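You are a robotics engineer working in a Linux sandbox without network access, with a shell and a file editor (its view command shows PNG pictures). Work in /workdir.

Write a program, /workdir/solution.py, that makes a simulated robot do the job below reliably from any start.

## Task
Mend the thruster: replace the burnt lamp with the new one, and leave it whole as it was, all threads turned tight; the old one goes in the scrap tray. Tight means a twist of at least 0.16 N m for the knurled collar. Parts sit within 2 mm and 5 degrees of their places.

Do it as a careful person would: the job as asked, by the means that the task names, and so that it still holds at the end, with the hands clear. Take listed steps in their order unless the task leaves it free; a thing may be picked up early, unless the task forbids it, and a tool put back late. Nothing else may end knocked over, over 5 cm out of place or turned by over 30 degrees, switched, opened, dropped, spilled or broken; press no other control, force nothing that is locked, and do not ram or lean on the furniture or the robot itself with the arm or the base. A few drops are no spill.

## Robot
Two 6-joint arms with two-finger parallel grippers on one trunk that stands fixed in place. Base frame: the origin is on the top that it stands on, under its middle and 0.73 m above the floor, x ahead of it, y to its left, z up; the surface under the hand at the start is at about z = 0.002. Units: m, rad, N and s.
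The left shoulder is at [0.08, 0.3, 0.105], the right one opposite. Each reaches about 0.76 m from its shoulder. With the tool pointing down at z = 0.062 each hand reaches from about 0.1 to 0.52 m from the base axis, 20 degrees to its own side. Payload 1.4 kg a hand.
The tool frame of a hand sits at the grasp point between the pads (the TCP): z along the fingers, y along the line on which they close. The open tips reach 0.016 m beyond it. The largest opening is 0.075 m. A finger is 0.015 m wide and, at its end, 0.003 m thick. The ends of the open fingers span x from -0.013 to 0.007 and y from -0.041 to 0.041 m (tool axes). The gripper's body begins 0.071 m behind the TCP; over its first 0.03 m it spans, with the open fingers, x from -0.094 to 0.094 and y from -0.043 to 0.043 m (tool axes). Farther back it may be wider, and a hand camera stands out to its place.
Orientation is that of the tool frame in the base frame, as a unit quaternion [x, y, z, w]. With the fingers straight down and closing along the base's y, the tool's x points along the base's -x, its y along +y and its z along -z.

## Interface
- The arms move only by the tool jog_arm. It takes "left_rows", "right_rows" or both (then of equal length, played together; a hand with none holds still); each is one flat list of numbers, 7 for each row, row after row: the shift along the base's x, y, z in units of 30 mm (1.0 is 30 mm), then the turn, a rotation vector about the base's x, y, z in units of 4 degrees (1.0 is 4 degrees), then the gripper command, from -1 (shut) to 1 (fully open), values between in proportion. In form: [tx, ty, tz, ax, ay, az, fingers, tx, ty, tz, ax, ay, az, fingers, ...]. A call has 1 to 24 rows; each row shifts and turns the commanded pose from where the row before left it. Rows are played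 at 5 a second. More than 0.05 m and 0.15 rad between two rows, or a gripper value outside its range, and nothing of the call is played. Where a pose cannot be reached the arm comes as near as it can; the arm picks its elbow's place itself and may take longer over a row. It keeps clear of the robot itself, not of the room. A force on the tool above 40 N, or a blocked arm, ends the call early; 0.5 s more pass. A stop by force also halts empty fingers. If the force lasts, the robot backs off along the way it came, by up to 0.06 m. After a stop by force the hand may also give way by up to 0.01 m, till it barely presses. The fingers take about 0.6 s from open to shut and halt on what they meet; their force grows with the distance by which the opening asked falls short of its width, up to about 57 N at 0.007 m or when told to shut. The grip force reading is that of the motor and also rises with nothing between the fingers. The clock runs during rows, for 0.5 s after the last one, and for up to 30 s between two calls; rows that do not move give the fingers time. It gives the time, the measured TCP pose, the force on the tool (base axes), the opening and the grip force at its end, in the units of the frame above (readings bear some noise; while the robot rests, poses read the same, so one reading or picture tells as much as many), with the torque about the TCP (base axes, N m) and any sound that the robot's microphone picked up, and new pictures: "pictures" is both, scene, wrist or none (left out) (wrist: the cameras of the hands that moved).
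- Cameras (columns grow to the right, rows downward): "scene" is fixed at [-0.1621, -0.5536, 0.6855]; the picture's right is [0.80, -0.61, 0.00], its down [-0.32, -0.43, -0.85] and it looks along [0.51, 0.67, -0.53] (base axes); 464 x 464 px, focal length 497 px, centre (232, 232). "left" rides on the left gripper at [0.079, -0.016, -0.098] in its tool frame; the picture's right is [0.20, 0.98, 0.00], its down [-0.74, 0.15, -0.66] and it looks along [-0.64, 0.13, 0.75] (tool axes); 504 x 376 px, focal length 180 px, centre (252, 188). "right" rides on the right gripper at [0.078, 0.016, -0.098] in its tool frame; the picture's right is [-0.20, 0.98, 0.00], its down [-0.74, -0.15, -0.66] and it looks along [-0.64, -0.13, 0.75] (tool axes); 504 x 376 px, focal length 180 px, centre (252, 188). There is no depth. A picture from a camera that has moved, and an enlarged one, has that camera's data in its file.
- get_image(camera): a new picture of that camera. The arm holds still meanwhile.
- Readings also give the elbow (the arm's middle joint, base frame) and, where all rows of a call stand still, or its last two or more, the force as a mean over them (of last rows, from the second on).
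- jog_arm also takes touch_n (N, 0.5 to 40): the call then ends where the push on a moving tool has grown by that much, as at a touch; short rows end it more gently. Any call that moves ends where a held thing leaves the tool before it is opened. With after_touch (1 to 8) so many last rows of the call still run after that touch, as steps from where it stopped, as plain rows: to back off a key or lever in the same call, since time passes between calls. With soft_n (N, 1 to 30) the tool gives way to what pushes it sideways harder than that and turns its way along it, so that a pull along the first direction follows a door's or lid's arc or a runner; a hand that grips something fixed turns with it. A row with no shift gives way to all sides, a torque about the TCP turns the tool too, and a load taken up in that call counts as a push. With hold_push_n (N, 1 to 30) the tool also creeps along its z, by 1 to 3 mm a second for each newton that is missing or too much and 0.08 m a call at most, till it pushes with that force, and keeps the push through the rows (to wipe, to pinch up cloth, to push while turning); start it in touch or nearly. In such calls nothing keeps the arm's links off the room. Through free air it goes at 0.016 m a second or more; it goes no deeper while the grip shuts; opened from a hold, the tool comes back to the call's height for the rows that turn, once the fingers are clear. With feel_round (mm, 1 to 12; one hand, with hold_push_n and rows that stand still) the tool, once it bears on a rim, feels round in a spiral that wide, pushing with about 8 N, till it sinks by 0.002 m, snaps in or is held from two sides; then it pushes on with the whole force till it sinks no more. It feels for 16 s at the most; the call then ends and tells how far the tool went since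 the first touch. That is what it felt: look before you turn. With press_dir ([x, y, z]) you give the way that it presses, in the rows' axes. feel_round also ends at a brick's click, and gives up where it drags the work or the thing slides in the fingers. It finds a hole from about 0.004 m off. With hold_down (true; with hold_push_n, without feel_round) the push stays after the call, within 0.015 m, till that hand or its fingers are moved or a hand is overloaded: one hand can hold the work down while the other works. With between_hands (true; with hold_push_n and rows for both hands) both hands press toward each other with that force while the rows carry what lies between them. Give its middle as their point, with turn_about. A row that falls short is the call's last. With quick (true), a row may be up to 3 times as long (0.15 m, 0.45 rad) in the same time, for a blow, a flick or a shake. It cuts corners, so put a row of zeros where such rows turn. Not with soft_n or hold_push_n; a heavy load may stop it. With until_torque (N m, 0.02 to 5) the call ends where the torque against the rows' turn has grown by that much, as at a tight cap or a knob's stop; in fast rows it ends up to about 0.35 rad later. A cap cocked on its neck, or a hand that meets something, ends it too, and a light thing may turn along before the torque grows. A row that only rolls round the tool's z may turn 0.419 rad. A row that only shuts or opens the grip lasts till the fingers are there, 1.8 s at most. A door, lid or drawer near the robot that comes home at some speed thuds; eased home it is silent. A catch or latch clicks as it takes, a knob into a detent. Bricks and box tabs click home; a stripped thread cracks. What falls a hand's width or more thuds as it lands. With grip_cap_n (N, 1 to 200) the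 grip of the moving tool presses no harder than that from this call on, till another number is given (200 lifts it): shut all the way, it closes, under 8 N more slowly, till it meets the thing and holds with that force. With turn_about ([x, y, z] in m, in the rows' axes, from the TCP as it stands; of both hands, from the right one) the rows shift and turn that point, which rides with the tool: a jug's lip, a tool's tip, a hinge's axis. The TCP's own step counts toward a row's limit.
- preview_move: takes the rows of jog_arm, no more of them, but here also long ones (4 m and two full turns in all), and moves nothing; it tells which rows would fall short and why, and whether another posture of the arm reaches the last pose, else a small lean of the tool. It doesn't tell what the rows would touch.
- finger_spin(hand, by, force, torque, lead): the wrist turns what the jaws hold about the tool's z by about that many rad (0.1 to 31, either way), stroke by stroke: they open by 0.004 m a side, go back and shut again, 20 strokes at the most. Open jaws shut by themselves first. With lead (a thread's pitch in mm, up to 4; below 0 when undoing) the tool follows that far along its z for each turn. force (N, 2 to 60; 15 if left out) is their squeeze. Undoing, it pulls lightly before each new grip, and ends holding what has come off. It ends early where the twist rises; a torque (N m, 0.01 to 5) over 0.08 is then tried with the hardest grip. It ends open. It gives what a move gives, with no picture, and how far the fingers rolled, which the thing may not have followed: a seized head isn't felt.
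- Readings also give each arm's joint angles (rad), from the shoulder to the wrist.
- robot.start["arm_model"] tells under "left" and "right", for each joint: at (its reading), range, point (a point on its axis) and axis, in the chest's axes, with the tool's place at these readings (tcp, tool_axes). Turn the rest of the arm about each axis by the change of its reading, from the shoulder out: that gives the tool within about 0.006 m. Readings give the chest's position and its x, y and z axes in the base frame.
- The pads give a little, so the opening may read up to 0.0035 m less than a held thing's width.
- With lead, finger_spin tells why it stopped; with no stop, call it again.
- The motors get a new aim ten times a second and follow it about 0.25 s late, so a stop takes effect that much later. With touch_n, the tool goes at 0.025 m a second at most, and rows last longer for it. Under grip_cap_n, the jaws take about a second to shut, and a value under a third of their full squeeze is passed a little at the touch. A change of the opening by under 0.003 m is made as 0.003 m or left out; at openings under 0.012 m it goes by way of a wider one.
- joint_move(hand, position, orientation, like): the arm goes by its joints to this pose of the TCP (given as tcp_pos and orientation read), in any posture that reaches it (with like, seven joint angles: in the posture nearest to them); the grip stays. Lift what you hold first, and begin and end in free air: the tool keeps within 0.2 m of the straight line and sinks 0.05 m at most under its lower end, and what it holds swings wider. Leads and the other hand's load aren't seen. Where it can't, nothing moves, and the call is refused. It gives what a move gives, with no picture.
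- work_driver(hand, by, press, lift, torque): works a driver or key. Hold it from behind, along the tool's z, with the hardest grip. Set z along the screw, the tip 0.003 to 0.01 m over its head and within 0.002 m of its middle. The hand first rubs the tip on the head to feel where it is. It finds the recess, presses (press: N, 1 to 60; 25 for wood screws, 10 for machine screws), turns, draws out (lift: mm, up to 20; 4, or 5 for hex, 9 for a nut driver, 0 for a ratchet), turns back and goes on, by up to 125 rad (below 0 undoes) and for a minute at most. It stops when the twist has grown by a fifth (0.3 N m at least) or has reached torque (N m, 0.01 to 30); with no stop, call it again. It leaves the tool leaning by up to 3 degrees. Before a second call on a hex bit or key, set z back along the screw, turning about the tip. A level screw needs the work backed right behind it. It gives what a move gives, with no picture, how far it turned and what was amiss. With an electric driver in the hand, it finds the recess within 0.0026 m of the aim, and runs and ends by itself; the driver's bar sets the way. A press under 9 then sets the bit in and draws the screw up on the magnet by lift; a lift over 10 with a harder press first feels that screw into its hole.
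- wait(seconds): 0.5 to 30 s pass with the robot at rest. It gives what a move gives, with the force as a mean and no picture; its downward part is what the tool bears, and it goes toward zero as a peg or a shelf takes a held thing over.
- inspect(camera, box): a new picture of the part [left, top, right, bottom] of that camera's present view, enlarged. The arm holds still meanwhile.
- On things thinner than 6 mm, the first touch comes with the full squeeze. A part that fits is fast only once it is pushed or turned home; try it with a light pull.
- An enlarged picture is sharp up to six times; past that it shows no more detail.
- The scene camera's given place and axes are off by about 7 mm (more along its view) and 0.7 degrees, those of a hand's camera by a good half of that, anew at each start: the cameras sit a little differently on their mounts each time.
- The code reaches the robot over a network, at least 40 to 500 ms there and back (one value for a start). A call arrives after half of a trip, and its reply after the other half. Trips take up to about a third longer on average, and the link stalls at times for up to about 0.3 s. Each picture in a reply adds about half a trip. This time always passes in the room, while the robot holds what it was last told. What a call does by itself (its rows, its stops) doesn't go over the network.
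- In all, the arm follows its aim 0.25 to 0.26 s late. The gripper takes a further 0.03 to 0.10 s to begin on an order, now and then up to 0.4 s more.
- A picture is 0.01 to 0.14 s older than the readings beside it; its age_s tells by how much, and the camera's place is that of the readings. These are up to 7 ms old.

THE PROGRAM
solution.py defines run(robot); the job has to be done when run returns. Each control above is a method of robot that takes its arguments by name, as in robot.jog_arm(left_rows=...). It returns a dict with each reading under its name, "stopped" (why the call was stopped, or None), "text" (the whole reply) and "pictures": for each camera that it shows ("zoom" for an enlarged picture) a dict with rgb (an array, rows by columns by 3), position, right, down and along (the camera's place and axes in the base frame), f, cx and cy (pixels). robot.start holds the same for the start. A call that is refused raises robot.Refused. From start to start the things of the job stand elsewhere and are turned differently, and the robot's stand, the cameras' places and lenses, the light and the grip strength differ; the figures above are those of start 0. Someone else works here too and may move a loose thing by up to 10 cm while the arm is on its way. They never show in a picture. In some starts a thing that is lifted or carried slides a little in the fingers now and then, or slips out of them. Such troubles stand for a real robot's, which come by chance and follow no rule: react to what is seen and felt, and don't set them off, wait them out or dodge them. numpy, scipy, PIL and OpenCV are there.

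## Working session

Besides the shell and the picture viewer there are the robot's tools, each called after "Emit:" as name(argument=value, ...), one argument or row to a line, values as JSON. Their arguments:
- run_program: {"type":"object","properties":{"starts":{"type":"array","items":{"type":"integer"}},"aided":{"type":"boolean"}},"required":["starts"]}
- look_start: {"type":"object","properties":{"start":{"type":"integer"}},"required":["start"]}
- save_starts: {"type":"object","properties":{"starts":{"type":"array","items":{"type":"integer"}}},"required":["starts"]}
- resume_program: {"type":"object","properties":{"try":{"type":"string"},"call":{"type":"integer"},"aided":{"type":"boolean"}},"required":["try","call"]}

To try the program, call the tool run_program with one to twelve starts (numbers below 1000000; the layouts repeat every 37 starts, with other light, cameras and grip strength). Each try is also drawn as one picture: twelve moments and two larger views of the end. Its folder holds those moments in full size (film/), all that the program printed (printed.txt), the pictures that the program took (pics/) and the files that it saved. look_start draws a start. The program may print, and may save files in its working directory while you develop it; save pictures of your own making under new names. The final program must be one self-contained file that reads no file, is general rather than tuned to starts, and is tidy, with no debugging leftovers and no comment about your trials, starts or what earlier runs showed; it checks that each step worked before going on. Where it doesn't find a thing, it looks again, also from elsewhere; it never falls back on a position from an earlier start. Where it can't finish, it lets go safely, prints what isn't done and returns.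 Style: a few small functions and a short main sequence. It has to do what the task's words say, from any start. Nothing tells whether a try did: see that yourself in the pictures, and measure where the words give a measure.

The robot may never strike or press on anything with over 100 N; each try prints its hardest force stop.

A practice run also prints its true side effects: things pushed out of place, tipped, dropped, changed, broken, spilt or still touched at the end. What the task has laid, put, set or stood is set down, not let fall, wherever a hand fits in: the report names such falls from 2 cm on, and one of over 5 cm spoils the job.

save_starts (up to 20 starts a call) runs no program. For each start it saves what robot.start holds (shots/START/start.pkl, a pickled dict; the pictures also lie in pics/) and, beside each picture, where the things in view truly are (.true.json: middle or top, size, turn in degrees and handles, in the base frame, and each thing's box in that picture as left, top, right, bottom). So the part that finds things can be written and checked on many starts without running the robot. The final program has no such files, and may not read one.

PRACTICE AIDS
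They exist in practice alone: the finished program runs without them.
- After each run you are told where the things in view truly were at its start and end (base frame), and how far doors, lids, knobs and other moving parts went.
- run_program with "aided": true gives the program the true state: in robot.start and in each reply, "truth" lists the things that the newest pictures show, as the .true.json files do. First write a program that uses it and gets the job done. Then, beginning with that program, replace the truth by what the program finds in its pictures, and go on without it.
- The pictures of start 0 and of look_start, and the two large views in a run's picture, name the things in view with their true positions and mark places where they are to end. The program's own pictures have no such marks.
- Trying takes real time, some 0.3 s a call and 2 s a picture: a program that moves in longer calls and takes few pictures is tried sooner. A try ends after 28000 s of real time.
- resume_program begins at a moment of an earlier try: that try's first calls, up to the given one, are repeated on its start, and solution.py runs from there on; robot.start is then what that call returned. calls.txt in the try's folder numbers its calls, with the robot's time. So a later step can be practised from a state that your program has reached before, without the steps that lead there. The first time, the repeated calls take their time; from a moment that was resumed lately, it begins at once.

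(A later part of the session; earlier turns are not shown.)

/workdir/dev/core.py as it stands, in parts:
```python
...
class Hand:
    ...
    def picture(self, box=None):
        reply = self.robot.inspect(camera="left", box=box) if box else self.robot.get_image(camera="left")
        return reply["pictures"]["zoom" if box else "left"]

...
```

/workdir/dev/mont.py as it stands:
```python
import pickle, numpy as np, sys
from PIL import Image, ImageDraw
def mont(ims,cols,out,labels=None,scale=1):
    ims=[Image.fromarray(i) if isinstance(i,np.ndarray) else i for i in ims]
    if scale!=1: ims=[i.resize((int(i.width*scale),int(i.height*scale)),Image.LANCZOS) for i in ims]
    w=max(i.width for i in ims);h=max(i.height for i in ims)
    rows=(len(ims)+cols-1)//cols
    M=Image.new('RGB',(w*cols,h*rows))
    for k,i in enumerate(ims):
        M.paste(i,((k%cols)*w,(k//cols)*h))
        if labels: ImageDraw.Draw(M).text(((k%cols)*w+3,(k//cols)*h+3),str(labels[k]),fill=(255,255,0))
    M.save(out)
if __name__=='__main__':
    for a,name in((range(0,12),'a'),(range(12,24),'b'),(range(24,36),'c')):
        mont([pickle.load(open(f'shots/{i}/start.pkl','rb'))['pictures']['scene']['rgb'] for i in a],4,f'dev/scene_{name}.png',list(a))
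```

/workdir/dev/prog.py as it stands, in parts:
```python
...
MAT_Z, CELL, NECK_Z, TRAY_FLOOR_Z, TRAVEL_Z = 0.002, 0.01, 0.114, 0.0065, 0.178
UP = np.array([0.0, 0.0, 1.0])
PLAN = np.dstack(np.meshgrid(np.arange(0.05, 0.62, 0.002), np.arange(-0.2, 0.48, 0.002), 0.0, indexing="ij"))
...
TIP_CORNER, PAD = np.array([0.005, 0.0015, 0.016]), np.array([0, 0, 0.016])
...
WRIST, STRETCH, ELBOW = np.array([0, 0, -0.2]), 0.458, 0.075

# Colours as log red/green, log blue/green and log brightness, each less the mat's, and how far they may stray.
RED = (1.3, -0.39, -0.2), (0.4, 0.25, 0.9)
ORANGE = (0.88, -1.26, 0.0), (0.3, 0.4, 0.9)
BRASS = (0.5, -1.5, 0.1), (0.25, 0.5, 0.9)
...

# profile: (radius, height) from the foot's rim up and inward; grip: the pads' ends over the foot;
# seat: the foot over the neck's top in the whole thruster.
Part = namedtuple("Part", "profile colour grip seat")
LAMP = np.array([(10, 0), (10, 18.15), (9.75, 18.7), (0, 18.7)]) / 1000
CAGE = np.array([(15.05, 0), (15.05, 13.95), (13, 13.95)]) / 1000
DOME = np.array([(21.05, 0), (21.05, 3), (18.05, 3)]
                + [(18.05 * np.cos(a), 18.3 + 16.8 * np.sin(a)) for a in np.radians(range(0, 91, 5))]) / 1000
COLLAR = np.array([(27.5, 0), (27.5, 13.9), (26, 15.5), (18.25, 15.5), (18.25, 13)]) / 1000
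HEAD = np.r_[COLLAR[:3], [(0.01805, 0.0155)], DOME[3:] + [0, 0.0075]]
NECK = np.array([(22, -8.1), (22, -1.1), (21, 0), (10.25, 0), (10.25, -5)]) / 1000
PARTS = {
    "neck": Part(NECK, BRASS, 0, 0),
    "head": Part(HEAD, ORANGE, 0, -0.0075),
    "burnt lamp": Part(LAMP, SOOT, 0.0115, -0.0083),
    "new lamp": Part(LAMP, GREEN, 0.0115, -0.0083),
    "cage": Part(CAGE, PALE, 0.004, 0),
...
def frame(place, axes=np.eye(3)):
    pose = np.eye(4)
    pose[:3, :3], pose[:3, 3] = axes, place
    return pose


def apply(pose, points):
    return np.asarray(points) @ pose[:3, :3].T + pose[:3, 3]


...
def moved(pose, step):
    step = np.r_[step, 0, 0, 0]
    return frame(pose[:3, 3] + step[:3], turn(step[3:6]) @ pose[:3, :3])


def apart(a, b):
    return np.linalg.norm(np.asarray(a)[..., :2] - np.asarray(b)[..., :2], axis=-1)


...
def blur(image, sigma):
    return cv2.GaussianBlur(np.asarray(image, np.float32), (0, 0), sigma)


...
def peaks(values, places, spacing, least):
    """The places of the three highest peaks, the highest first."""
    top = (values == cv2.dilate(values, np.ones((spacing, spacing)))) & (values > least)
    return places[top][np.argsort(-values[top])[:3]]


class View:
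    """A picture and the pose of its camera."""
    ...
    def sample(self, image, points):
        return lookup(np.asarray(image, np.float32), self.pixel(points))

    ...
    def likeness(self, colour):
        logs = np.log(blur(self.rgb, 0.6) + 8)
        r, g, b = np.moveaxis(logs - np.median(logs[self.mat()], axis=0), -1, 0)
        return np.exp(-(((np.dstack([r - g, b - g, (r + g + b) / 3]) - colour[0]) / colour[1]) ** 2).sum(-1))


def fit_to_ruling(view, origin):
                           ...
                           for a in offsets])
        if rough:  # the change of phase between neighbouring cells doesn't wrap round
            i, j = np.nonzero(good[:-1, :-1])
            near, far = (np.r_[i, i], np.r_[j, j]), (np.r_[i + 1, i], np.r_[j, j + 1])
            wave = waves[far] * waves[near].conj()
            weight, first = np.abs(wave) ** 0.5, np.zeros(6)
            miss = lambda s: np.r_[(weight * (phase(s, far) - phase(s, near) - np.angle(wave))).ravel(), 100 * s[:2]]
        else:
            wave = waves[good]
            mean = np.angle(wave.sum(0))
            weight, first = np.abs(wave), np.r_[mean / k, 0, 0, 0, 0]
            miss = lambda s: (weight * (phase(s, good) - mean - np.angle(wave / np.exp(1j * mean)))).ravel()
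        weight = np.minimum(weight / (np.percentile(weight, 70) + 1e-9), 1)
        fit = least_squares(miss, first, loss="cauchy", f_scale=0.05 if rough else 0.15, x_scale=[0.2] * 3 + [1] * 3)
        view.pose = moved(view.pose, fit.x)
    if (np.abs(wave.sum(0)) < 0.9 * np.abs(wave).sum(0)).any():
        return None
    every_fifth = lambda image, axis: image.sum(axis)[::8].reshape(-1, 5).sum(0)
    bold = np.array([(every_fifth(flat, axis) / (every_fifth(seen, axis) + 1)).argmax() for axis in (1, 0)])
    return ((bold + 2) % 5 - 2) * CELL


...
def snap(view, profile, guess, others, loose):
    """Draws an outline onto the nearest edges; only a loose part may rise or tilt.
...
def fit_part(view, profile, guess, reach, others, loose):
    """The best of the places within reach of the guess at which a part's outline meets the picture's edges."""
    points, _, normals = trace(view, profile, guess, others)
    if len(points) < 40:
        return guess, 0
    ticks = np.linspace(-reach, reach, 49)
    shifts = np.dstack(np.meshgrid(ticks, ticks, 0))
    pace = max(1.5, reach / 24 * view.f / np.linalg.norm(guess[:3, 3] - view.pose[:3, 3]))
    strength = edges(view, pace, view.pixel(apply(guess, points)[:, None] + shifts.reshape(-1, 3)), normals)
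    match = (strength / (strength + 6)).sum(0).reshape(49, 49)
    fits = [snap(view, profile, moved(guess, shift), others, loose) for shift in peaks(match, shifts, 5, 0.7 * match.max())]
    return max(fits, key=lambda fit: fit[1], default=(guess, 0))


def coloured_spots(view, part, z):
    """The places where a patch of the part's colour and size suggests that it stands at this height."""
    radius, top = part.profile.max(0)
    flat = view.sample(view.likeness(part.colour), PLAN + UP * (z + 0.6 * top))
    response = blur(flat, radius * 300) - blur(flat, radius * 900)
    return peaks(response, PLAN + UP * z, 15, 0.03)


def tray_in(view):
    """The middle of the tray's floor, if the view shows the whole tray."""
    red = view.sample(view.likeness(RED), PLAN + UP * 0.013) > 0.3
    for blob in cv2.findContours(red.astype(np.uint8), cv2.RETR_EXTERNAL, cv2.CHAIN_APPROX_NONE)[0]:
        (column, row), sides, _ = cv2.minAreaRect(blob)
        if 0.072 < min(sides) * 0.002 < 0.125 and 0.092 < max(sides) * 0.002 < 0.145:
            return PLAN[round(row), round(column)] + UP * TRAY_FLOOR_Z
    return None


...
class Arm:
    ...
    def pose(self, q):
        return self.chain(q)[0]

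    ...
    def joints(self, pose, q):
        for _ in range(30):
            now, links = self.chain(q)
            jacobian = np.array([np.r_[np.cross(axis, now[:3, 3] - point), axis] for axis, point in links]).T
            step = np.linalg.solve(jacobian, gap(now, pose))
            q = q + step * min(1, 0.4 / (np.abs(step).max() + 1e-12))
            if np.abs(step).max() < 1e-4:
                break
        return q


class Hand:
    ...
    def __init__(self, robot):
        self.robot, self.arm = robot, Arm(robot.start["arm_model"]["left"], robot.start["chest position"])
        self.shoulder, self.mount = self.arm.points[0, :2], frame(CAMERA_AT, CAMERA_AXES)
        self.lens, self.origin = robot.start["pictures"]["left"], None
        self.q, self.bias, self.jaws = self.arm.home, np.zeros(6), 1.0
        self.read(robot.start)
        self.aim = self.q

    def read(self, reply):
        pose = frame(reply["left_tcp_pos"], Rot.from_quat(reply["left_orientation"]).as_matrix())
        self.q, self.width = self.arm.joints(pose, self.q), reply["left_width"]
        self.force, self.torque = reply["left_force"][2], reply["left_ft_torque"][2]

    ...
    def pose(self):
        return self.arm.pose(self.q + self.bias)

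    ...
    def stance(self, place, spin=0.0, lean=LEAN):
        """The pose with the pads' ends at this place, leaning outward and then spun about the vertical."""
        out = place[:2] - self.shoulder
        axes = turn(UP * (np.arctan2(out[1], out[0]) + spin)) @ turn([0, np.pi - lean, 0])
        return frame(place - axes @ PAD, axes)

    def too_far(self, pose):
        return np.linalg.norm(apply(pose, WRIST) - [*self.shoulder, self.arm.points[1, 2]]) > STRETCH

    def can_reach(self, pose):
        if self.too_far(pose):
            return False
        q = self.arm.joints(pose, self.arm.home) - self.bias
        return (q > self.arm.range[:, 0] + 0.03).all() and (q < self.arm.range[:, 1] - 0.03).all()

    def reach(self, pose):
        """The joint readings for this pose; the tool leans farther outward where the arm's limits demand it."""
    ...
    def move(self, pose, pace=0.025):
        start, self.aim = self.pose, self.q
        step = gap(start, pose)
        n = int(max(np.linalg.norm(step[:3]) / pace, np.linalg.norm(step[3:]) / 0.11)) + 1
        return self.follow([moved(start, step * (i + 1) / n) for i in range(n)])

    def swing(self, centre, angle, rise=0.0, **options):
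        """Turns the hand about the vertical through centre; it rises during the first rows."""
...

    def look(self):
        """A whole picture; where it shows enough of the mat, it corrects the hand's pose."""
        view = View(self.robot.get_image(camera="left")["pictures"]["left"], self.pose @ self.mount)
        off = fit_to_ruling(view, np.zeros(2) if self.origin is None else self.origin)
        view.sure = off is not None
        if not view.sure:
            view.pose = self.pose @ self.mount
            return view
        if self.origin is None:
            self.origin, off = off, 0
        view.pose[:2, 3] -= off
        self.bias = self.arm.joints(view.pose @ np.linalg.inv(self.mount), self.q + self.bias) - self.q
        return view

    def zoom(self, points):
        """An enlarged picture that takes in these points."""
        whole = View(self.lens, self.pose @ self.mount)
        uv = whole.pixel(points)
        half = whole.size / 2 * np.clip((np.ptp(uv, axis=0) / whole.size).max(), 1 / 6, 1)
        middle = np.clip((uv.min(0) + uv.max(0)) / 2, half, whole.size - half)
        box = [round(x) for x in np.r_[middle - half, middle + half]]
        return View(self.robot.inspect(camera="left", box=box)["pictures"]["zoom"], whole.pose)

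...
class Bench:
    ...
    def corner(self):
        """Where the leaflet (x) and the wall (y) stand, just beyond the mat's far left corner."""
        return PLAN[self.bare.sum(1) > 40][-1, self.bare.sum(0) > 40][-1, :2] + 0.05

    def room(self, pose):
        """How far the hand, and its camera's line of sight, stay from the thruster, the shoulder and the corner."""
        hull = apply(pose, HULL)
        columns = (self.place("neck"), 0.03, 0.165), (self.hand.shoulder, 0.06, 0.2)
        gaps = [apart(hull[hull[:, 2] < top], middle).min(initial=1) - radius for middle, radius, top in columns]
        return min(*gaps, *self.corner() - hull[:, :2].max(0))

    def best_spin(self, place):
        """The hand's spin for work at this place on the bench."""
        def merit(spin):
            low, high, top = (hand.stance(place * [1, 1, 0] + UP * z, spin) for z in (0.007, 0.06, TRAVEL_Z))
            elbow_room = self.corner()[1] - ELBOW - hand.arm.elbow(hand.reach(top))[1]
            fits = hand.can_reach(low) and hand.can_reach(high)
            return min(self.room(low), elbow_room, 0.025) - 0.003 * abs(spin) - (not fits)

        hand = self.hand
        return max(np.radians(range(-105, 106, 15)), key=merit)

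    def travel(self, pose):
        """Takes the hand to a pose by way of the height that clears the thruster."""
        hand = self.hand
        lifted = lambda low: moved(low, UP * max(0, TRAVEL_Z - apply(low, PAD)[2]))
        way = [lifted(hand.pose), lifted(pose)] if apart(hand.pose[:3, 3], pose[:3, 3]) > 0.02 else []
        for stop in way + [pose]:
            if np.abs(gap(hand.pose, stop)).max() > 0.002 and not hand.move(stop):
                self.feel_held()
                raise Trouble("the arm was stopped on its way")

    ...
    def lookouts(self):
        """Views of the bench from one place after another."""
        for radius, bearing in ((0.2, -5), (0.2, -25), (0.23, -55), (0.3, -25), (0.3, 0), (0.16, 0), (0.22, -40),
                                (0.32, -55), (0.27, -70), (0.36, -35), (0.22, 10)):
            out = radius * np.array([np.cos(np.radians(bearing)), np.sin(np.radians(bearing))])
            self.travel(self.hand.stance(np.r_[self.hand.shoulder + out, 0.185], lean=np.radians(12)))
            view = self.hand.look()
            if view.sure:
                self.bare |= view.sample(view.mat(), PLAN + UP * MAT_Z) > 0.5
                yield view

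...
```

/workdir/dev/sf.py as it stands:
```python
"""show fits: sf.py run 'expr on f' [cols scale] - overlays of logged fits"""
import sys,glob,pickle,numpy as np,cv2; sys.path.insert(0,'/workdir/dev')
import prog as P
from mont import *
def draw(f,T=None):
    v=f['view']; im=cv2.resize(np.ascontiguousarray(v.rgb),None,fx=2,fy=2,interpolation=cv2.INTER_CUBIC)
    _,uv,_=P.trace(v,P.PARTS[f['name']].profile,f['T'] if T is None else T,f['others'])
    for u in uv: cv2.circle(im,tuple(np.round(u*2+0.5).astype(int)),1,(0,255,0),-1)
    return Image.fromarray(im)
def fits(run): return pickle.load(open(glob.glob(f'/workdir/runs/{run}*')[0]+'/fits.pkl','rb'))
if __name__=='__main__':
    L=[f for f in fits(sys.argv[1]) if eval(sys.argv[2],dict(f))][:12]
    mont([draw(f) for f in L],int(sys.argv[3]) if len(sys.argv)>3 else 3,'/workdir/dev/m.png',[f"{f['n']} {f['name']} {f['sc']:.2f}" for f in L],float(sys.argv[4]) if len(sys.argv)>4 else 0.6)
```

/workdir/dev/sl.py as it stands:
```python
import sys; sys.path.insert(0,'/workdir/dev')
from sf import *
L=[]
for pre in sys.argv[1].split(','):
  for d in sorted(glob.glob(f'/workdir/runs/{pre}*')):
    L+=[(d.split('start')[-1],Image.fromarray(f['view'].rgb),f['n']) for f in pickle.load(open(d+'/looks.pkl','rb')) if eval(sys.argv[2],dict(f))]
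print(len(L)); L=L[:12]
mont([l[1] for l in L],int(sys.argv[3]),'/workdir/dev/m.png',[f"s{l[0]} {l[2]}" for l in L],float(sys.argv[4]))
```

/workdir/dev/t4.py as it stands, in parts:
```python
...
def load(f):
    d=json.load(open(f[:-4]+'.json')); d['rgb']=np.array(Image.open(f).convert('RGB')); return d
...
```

View /workdir/dev/m.png

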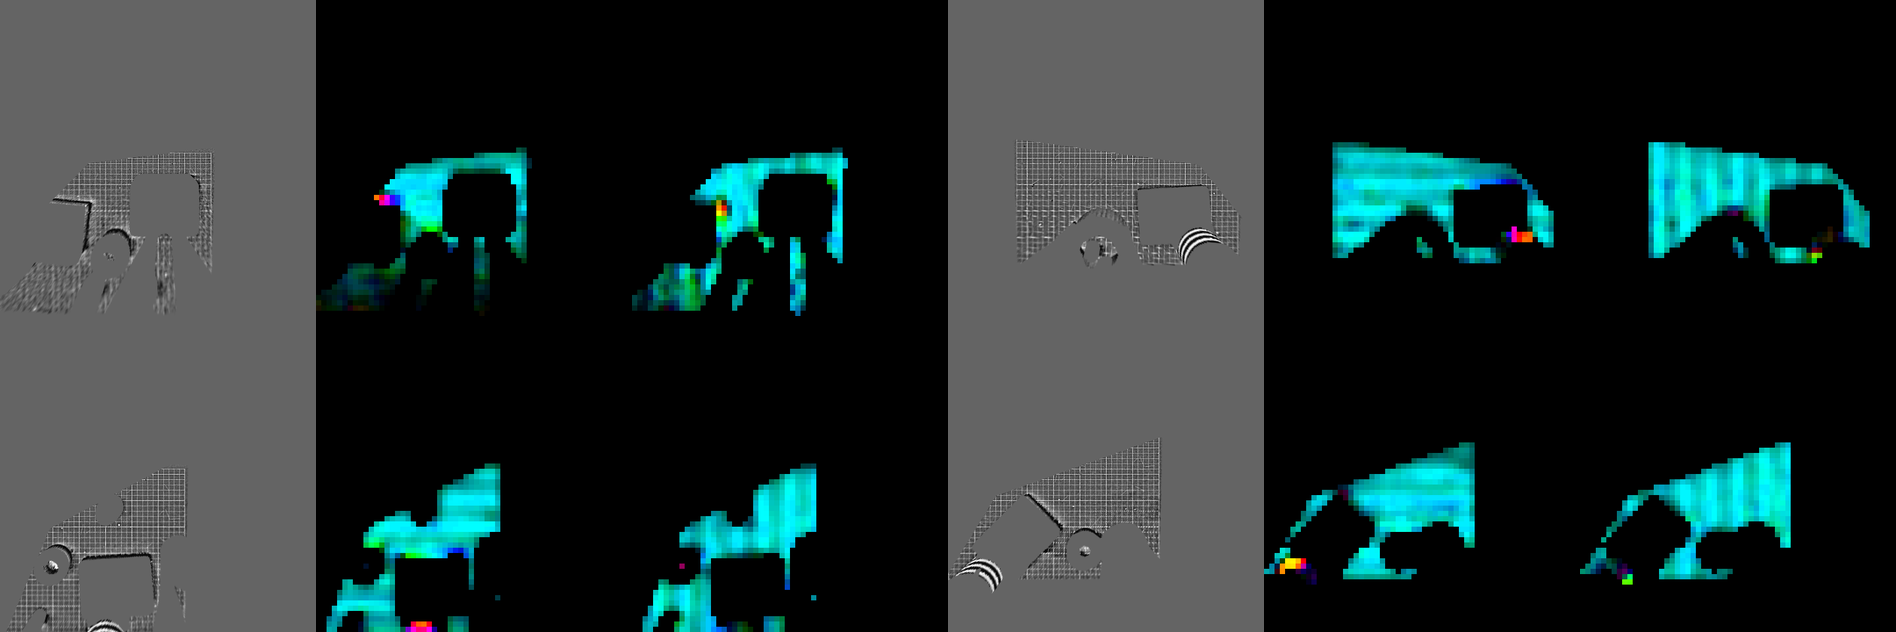

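```bash
cd /workdir && python3 - <<'E'
s=open('dev/prog.py').read()
def rep(a,b,n=1):
    global s
    assert s.count(a)>=1,a
    s=s.replace(a,b)
a=s.index('ORANGE = '); b=s.index('# profile: (radius')
s=s[:a]+'''ORANGE = (0.87, -1.0, -0.1), (0.3, 0.45, 0.9)
BRASS = (0.55, -1.2, -0.3), (0.25, 0.4, 0.9)
GREEN = (-0.55, -0.75, -0.75), (0.4, 0.3, 0.7)
CREAM = (0.33, -0.65, 0.55), (0.25, 0.45, 0.6)
PALE = (0.29, -0.35, 0.4), (0.2, 0.2, 0.7)
SOOT = (0.42, -0.5, -1.1), (0.25, 0.25, 0.6)

'''+s[b:]
rep('''# profile: (radius, height) from the foot's rim up and inward; grip: the pads' ends over the foot;
# seat: the foot over the neck's top in the whole thruster.
Part = namedtuple("Part", "profile colour grip seat")''','''# profile: (radius, height) from the foot's rim up and inward; colours: by the height at which they show;
# grip: the pads' ends over the foot; seat: the foot over the neck's top in the whole thruster.
Part = namedtuple("Part", "profile colours grip seat")''')
a=s.index('    "neck": Part('); b=s.index('}\nTHREAD')
s=s[:a]+'''    "neck": Part(NECK, {-0.003: BRASS}, 0, 0),
    "head": Part(HEAD, {0.026: ORANGE}, 0, -0.0075),
    "burnt lamp": Part(LAMP, {0.01: SOOT}, 0.0115, -0.0083),
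    "new lamp": Part(LAMP, {0.003: GREEN, 0.018: CREAM}, 0.0115, -0.0083),
    "cage": Part(CAGE, {0.01: PALE}, 0.005, 0),
    "dome": Part(DOME, {0.018: ORANGE}, 0.009, 0),
    "collar": Part(COLLAR, {0.015: PALE}, 0.004, -0.0075),
'''+s[b:]
a=s.index('def coloured_spots('); b=s.index('def tray_in(')
s=s[:a]+'''def coloured_spots(view, part, z):
    """The places where patches of the part's colours and size suggest that it stands at this height."""
    radius = part.profile[0, 0]
    flats = [view.sample(view.likeness(colour), PLAN + UP * (z + height)) for height, colour in part.colours.items()]
    return peaks(np.min([blur(flat, radius * 300) - blur(flat, radius * 900) for flat in flats], 0), PLAN + UP * z, 15, 0.03)


'''+s[b:]
rep('''            wave = waves[good]
            mean = np.angle(wave.sum(0))
''','''            wave = waves[good]
            wave = wave / np.maximum(np.abs(wave), np.percentile(np.abs(wave), 70) + 1e-9)
            mean = np.angle(wave.sum(0))
''')
rep('< 0.9 * np.abs(wave).sum(0)','< 0.85 * np.abs(wave).sum(0)')
rep('''    fits = [snap(view, profile, moved(guess, shift), others, loose) for shift in peaks(match, shifts, 5, 0.7 * match.max())]
    return max(fits, key=lambda fit: fit[1], default=(guess, 0))''','''    starts = [guess] + [moved(guess, shift) for shift in peaks(match, shifts, 5, 0.7 * match.max())]
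    return max((snap(view, profile, start, others, loose) for start in starts), key=lambda fit: fit[1])''')
# pictures carry their own readings
rep('''def apply(pose, points):''','''def camera_pose(picture):
    axes = np.transpose([picture["right"], picture["down"], picture["along"]])
    return frame(picture["position"], Rot.from_matrix(axes).as_matrix())


def apply(pose, points):''')
rep('''        self.read(robot.start)
        self.aim = self.q
''','''        self.read(robot.start)
        self.aim, self.camera_to_tool = self.q, np.linalg.inv(camera_pose(self.lens)) @ self.pose
''')
rep('''    def look(self):
        """A whole picture; where it shows enough of the mat, it corrects the hand's pose."""
        view = View(self.robot.get_image(camera="left")["pictures"]["left"], self.pose @ self.mount)
''','''    def view(self, picture):
        self.q = self.arm.joints(camera_pose(picture) @ self.camera_to_tool, self.q)
        return View(picture, self.pose @ self.mount)

    def look(self):
        """A whole picture; where it shows enough of the mat, it corrects the hand's pose."""
        view = self.view(self.robot.get_image(camera="left")["pictures"]["left"])
''')
rep('''return View(self.robot.inspect(camera="left", box=box)["pictures"]["zoom"], whole.pose)''','''return self.view(self.robot.inspect(camera="left", box=box)["pictures"]["zoom"])''')
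rep('''for i in range(n)])

    def swing''','''for i in range(n)], rest=1)

    def swing''')
rep('''            q = q + step * min(1, 0.4 / (np.abs(step).max() + 1e-12))
''','''            q = q + step * min(1, 0.4 / (np.abs(step).max() + 1e-12))
            q[2] = max(q[2], 0.2)  # the elbow keeps its bend
''')
rep('''    def too_far(self, pose):''','''    def overhead(self, pose):
        """The way-point over a pose: high enough to clear the thruster, and not too near the shoulder."""
        pad = apply(pose, PAD)
        outward = (pad[:2] - self.shoulder) * max(0, 0.17 / apart(pad, self.shoulder) - 1)
        return moved(pose, [*outward, max(0, TRAVEL_Z - pad[2])])

    def too_far(self, pose):''')
a=s.index('        def merit(spin):'); b=s.index('        hand = self.hand\n        return max(np.radians')
s=s[:a]+'''        def merit(spin):
            low, high = (hand.stance(place + UP * z, spin) for z in (0.005, 0.04))
            if not (hand.can_reach(low) and hand.can_reach(high)):
                return -1 - abs(spin)
            elbow = max(hand.arm.elbow(hand.reach(pose))[1] for pose in (low, hand.overhead(low)))
            return min(self.room(low), self.corner()[1] - ELBOW - elbow, 0.025) - 0.003 * abs(spin)

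'''+s[b:]
rep('''        lifted = lambda low: moved(low, UP * max(0, TRAVEL_Z - apply(low, PAD)[2]))
        way = [lifted(hand.pose), lifted(pose)] if''','''        way = [hand.overhead(hand.pose), hand.overhead(pose)] if''')
rep('(0.16, 0)','(0.17, 0)')
open('dev/prog.py','w').write(s)
E
cat > dev/t16.py <<'E'
"""spotting on logged survey looks"""
import sys; sys.path.insert(0,'/workdir/dev')
from sf import *
np.set_printoptions(precision=0,suppress=True,linewidth=200)
for pre in sys.argv[1].split(','):
  for d in sorted(glob.glob(f'/workdir/runs/{pre}*')):
    L=pickle.load(open(d+'/looks.pkl','rb')); n1=pickle.load(open(d+'/states.pkl','rb')).get(1,{'n':99})['n']
    for f in L:
        if f['n']>=n1: break
        t={x['name']:np.array(x['centre']) for x in f['truth'] if 'centre' in x}
        o=[]
        for name,z,tn in (('new lamp',0.002,'lamp'),('head',0.1065,'thruster body')):
            sp=P.coloured_spots(f['view'],P.PARTS[name],z); o.append(f"{name}{'' if tn in t else '(unseen)'} "+' '.join(str((s[:2]-t.get(tn,np.zeros(3))[:2])*1e3) for s in sp))
        print(d[-7:],f['n'],*o)
E
python3 dev/t16.py 023,024
```

```text
_start0 4 new lamp [ 1. -4.] head [-1.  1.] [175. 149.] [-65. 265.]
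_start0 10 new lamp [-1. -4.] head [83. 43.] [7. 1.] [173. 139.]
_start0 14 new lamp [-1. -4.] head [75. 21.] [171. 131.] [-105. -127.]
_start0 18 new lamp [-1. -2.] head [113.  35.] [-5.  1.] [ -57. -113.]
_start0 4 new lamp [ 1. -2.] [ 175. -130.] head [1. 1.] [175. 149.] [-69. 265.]
_start0 10 new lamp [-1. -4.] head [83. 43.] [9. 1.] [173. 139.]
_start0 14 new lamp [-1. -2.] head [75. 23.] [171. 131.] [ -21. -151.]
_start0 18 new lamp [-1. -2.] head [113.  35.] [-3.  1.] [ -57. -113.]
_start1 4 new lamp(unseen) [520. -96.] [512. -50.] head [-5. -2.] [105. -34.] [ -13. -234.]
_start1 11 new lamp [ 0. -2.] head [   9. -144.] [-209. -322.] [-169. -284.]
_start1 15 new lamp [ 0. -2.] [  14. -200.] [  16. -222.] head [   3. -162.] [ 99. -48.] [-17. -20.]
_start1 19 new lamp [ 0. -2.] head [-1. -2.] [  41. -156.] [-131. -302.]
start24 4 new lamp  head [124.   4.] [-2.  0.] [214. 114.]
start24 12 new lamp  head [0. 0.] [122.  -6.] [ -96. -198.]
start24 18 new lamp  head [114. -28.] [2. 0.] [  20. -214.]
start24 23 new lamp [ 114. -184.] head [150. -16.] [ 2. -2.] [228. 104.]
start24 28 new lamp [-4. -2.] head [0. 2.] [232. 118.] [166. -98.]
start24 33 new lamp  head [0. 0.] [206. 116.] [-170.  188.]
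start24 37 new lamp [ 112. -204.] head [0. 0.] [212. 102.] [112. -12.]
start24 41 new lamp [ 2. -2.] head [132. -48.] [ -2. -12.] [  38. -234.]
start24 45 new lamp [ 2. -4.] [ 110. -186.] head [  94. -168.] [  14. -186.] [  88. -130.]
start30 4 new lamp  head [11.  0.] [125.  94.] [  45. -102.]
start30 11 new lamp  head [9. 0.] [-133. -154.] [ -51. -136.]
start30 16 new lamp  head [ 29. -26.] [119.  80.] [-183. -212.]
start30 20 new lamp  head [9. 0.] [ 73. -28.] [135.  84.]
start30 24 new lamp  head [9. 2.] [81. -2.] [141.  94.]
start30 28 new lamp  head [13.  0.] [117.  94.] [ 21. -96.]
```

```bash
cd /workdir && python3 dev/sl.py 024_start30,024_start24 'n<34' 4 0.9
```

```text
13
```

View /workdir/dev/m.png

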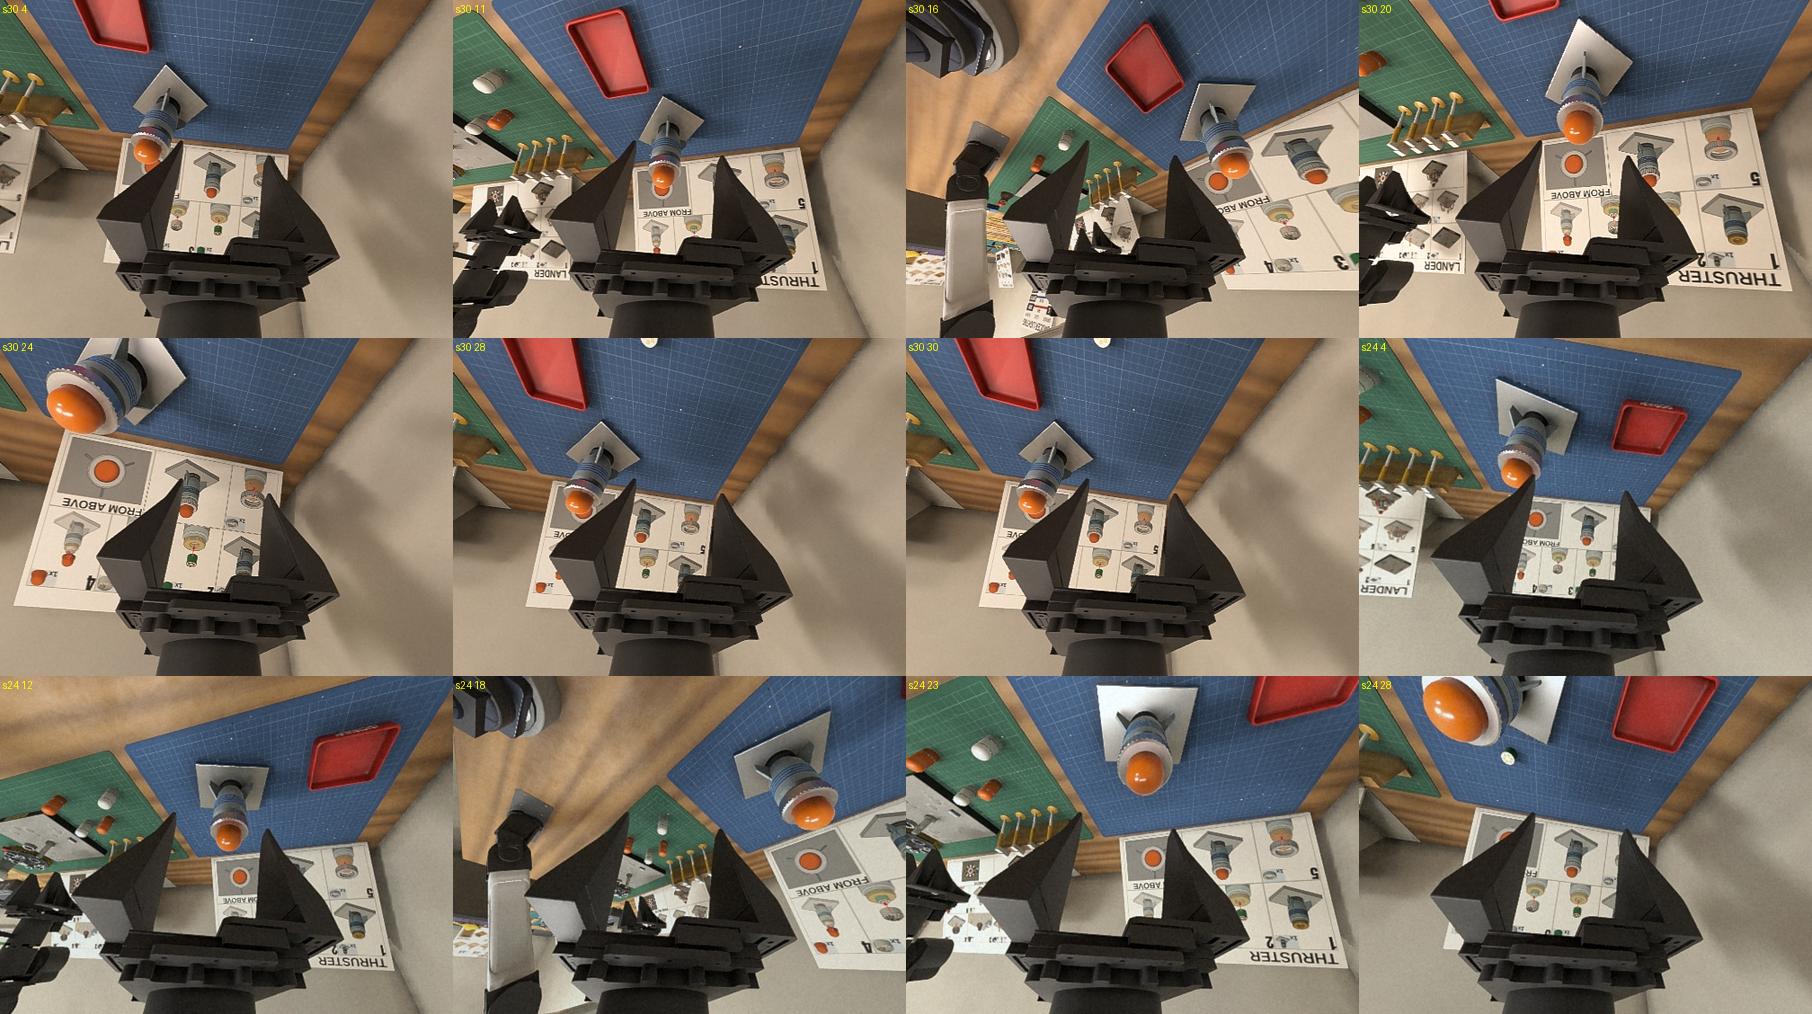

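```bash
cd /workdir && python3 - <<'E'
s=open('dev/prog.py').read()
def rep(a,b,n=1):
    global s
    assert s.count(a)>=1,a
    s=s.replace(a,b)
a=s.index('        for radius, bearing in (('); b=s.index('            view = self.hand.look()\n            if view.sure:')
s=s[:a]+'''        for radius, *angles in LOOKOUTS:
            bearing, spin, lean = np.radians([*angles, 12])
            out = radius * np.array([np.cos(bearing), np.sin(bearing)])
            self.travel(self.hand.stance(np.r_[self.hand.shoulder + out, 0.185], spin, lean))
'''+s[b:]
rep('''
# Colours as log''','''
# Where the hand goes to look round: distance and bearing from the shoulder, and spin.
LOOKOUTS = [(0.2, -5, 0), (0.2, -25, 0), (0.23, -55, 0), (0.3, -25, 0), (0.3, 0, 0), (0.22, -40, 90), (0.33, -45, 70),
            (0.32, -55, 0), (0.36, -35, 0), (0.3, -15, -70), (0.2, -20, -70), (0.17, 0, 0), (0.17, -20, 60)]

# Colours as log''')
open('dev/prog.py','w').write(s)
E
```

```text
(no output)
```

Emit:
run_program(
  starts=[30,1,17,20],
  aided=true,
)

```text
start 30: the program ran to its end; ended at 240 s after 135 calls; force stops 0; side effects: none; picture: runs/025_start30/film.png
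truly, at the start (base frame, m): thruster body middle [0.339, 0.162, 0.058], turned -45.0 degrees; lamp middle [0.149, 0.247, 0.012], turned -7.0 degrees; thruster dome middle [0.339, 0.162, 0.132], turned -45.0 degrees; knurled collar middle [0.339, 0.162, 0.114], turned -45.0 degrees; scrap top [0.199, 0.12, 0.006], turned -3.0 degrees; landing leg middle [0.341, -0.213, 0.044], turned 180.0 degrees; landing leg middle [0.341, -0.169, 0.044], turned -180.0 degrees; leaflet middle [0.549, 0.23, 0.133], turned -90.0 degrees; leaflet middle [0.544, -0.392, 0.133], turned -90.0 degrees; moon base middle [0.27, -0.362, 0.037], turned -90.0 degrees; landing leg middle [0.341, -0.125, 0.044], turned -180.0 degrees; scrap tray middle [0.199, 0.12, 0.013], turned -3.0 degrees; white fuel tank middle [0.18, -0.087, 0.024], turned -90.0 degrees
truly, at the end (base frame, m): thruster body middle [0.334, 0.161, 0.058], turned -40.0 degrees; lamp middle [0.149, 0.247, 0.012], turned -7.0 degrees; thruster dome middle [0.334, 0.161, 0.132], turned -40.0 degrees; knurled collar middle [0.334, 0.161, 0.119], turned 120.0 degrees; scrap top [0.199, 0.12, 0.006], turned -3.0 degrees; landing leg middle [0.341, -0.213, 0.044], turned 180.0 degrees; landing leg middle [0.341, -0.169, 0.044], turned -180.0 degrees; leaflet middle [0.544, -0.392, 0.133], turned -90.0 degrees; moon base middle [0.27, -0.362, 0.037], turned -90.0 degrees; landing leg middle [0.341, -0.125, 0.044], turned -180.0 degrees; scrap tray middle [0.199, 0.12, 0.013], turned -3.0 degrees; leaflet middle [0.549, 0.23, 0.133], turned -90.0 degrees; white fuel tank middle [0.18, -0.087, 0.024], turned -90.0 degrees
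Can't take the collar off: the collar can't be made out in the hand. Not done: take the collar off; take the dome off; take the cage off; put the burnt lamp in the scrap tray; put the new lamp in; put the cage back; put the dome back; screw the collar tight
Can't set the part down: the collar slipped out of the fingers.

start 1: the program ran to its end; ended at 925 s after 668 calls; force stops 0; side effects: none; picture: runs/025_start1/film.png
truly, at the start (base frame, m): thruster body middle [0.427, 0.294, 0.058], turned -86.0 degrees; lamp middle [0.5, 0.148, 0.012], turned 115.0 degrees; thruster dome middle [0.427, 0.294, 0.132], turned -86.0 degrees; knurled collar middle [0.427, 0.294, 0.114], turned -86.0 degrees; scrap top [0.217, 0.087, 0.006], turned -150.0 degrees; landing leg middle [0.441, -0.213, 0.044], turned 180.0 degrees; moon base middle [0.37, -0.362, 0.037], turned -90.0 degrees; white fuel tank middle [0.34, -0.212, 0.024], turned -90.0 degrees; landing leg middle [0.441, -0.169, 0.044], turned -180.0 degrees; orange fuel tank middle [0.27, -0.212, 0.024], turned -90.0 degrees; orange fuel tank middle [0.34, -0.152, 0.024], turned -90.0 degrees; landing leg middle [0.441, -0.125, 0.044], turned -180.0 degrees; landing leg middle [0.441, -0.081, 0.044], turned -180.0 degrees; leaflet middle [0.64, 0.236, 0.133], turned -90.0 degrees; white fuel tank middle [0.28, -0.087, 0.024], turned -90.0 degrees; leaflet middle [0.644, -0.392, 0.133], turned -90.0 degrees
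truly, at the end (base frame, m): thruster body middle [0.427, 0.294, 0.058], turned -91.0 degrees; thruster dome middle [0.427, 0.294, 0.132], turned -83.0 degrees; knurled collar middle [0.427, 0.294, 0.114], turned -33.0 degrees; burnt lamp middle [0.22, 0.086, 0.016], turned -141.0 degrees; scrap top [0.217, 0.087, 0.006], turned -150.0 degrees; landing leg middle [0.441, -0.213, 0.044], turned 180.0 degrees; moon base middle [0.37, -0.362, 0.037], turned -90.0 degrees; white fuel tank middle [0.34, -0.212, 0.024], turned -90.0 degrees; landing leg middle [0.441, -0.169, 0.044], turned -180.0 degrees; orange fuel tank middle [0.27, -0.212, 0.024], turned -90.0 degrees; orange fuel tank middle [0.34, -0.152, 0.024], turned -90.0 degrees; landing leg middle [0.441, -0.125, 0.044], turned -180.0 degrees; landing leg middle [0.441, -0.081, 0.044], turned -180.0 degrees; leaflet middle [0.64, 0.236, 0.133], turned -90.0 degrees; white fuel tank middle [0.28, -0.087, 0.024], turned -90.0 degrees; leaflet middle [0.644, -0.392, 0.133], turned -90.0 degrees
Once more: the dome is not on its seat.

start 17: the program ran to its end; ended at 640 s after 464 calls; force stops 0; side effects: none; picture: runs/025_start17/film.png
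truly, at the start (base frame, m): thruster body middle [0.219, 0.165, 0.058], turned -100.0 degrees; lamp middle [0.386, 0.304, 0.012], turned -105.0 degrees; thruster dome middle [0.219, 0.165, 0.132], turned -100.0 degrees; knurled collar middle [0.219, 0.165, 0.114], turned -100.0 degrees; scrap top [0.2, 0.383, 0.006], turned -90.0 degrees; leaflet middle [0.544, 0.285, 0.133], turned -90.0 degrees; leaflet middle [0.544, -0.342, 0.133], turned -90.0 degrees; landing leg middle [0.341, -0.163, 0.044], turned 180.0 degrees; moon base middle [0.27, -0.312, 0.037], turned -90.0 degrees; landing leg middle [0.341, -0.119, 0.044], turned -180.0 degrees; white fuel tank middle [0.24, -0.162, 0.024], turned -90.0 degrees; landing leg middle [0.341, -0.075, 0.044], turned -180.0 degrees; scrap tray middle [0.2, 0.383, 0.013], turned -90.0 degrees; orange fuel tank middle [0.24, -0.102, 0.024], turned -90.0 degrees; landing leg middle [0.341, -0.031, 0.044], turned -180.0 degrees; orange fuel tank middle [0.17, -0.162, 0.024], turned -90.0 degrees
truly, at the end (base frame, m): thruster body middle [0.219, 0.165, 0.058], turned -99.0 degrees; thruster dome middle [0.219, 0.165, 0.132], turned -85.0 degrees; knurled collar middle [0.293, 0.271, 0.01], turned -19.0 degrees; burnt lamp middle [0.203, 0.383, 0.016], turned -91.0 degrees; scrap top [0.2, 0.383, 0.006], turned -90.0 degrees; leaflet middle [0.544, -0.342, 0.133], turned -90.0 degrees; landing leg middle [0.341, -0.163, 0.044], turned 180.0 degrees; moon base middle [0.27, -0.312, 0.037], turned -90.0 degrees; landing leg middle [0.341, -0.119, 0.044], turned -180.0 degrees; white fuel tank middle [0.24, -0.162, 0.024], turned -90.0 degrees; landing leg middle [0.341, -0.075, 0.044], turned -180.0 degrees; scrap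 tray middle [0.2, 0.383, 0.013], turned -90.0 degrees; orange fuel tank middle [0.24, -0.102, 0.024], turned -90.0 degrees; landing leg middle [0.341, -0.031, 0.044], turned -180.0 degrees; orange fuel tank middle [0.17, -0.162, 0.024], turned -90.0 degrees; leaflet middle [0.544, 0.285, 0.133], turned -90.0 degrees
Can't screw the collar tight: the collar can't be made out in the hand. Not done: screw the collar tight
Can't set the part down: the collar can't be made out in the hand.

start 20: the program ran to its end; ended at 976 s after 699 calls; force stops 0; side effects: none; picture: runs/025_start20/film.png
truly, at the start (base frame, m): thruster body middle [0.395, 0.084, 0.058], turned -102.0 degrees; lamp middle [0.371, -0.067, 0.01], turned 80.0 degrees; thruster dome middle [0.395, 0.084, 0.132], turned -102.0 degrees; knurled collar middle [0.395, 0.084, 0.114], turned -102.0 degrees; scrap top [0.3, 0.283, 0.006], turned -90.0 degrees; landing leg middle [0.441, -0.263, 0.044], turned 180.0 degrees; landing leg middle [0.441, -0.219, 0.044], turned -180.0 degrees; white fuel tank middle [0.34, -0.262, 0.024], turned -90.0 degrees; scrap tray middle [0.3, 0.283, 0.013], turned -90.0 degrees; orange fuel tank middle [0.34, -0.202, 0.024], turned -90.0 degrees; landing leg middle [0.441, -0.175, 0.044], turned -180.0 degrees; moon base middle [0.37, -0.412, 0.037], turned -90.0 degrees; orange fuel tank middle [0.27, -0.262, 0.024], turned -90.0 degrees; landing leg middle [0.441, -0.131, 0.044], turned -180.0 degrees; white fuel tank middle [0.28, -0.137, 0.024], turned -90.0 degrees; leaflet middle [0.644, 0.183, 0.133], turned -90.0 degrees
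truly, at the end (base frame, m): thruster body middle [0.396, 0.084, 0.058], turned -102.0 degrees; thruster dome middle [0.396, 0.083, 0.132], turned -108.0 degrees; knurled collar middle [0.396, 0.084, 0.114], turned -45.0 degrees; burnt lamp middle [0.303, 0.284, 0.016], turned -73.0 degrees; scrap top [0.3, 0.283, 0.006], turned -90.0 degrees; landing leg middle [0.441, -0.263, 0.044], turned 180.0 degrees; landing leg middle [0.441, -0.219, 0.044], turned -180.0 degrees; white fuel tank middle [0.34, -0.262, 0.024], turned -90.0 degrees; orange fuel tank middle [0.34, -0.202, 0.024], turned -90.0 degrees; landing leg middle [0.441, -0.175, 0.044], turned -180.0 degrees; moon base middle [0.37, -0.412, 0.037], turned -90.0 degrees; orange fuel tank middle [0.27, -0.262, 0.024], turned -90.0 degrees; landing leg middle [0.441, -0.131, 0.044], turned -180.0 degrees; white fuel tank middle [0.28, -0.137, 0.024], turned -90.0 degrees; leaflet middle [0.644, -0.442, 0.133], turned -90.0 degrees; leaflet middle [0.644, 0.183, 0.133], turned -90.0 degrees
Once more: the new lamp has moved.
Once more: the new lamp has moved.
```

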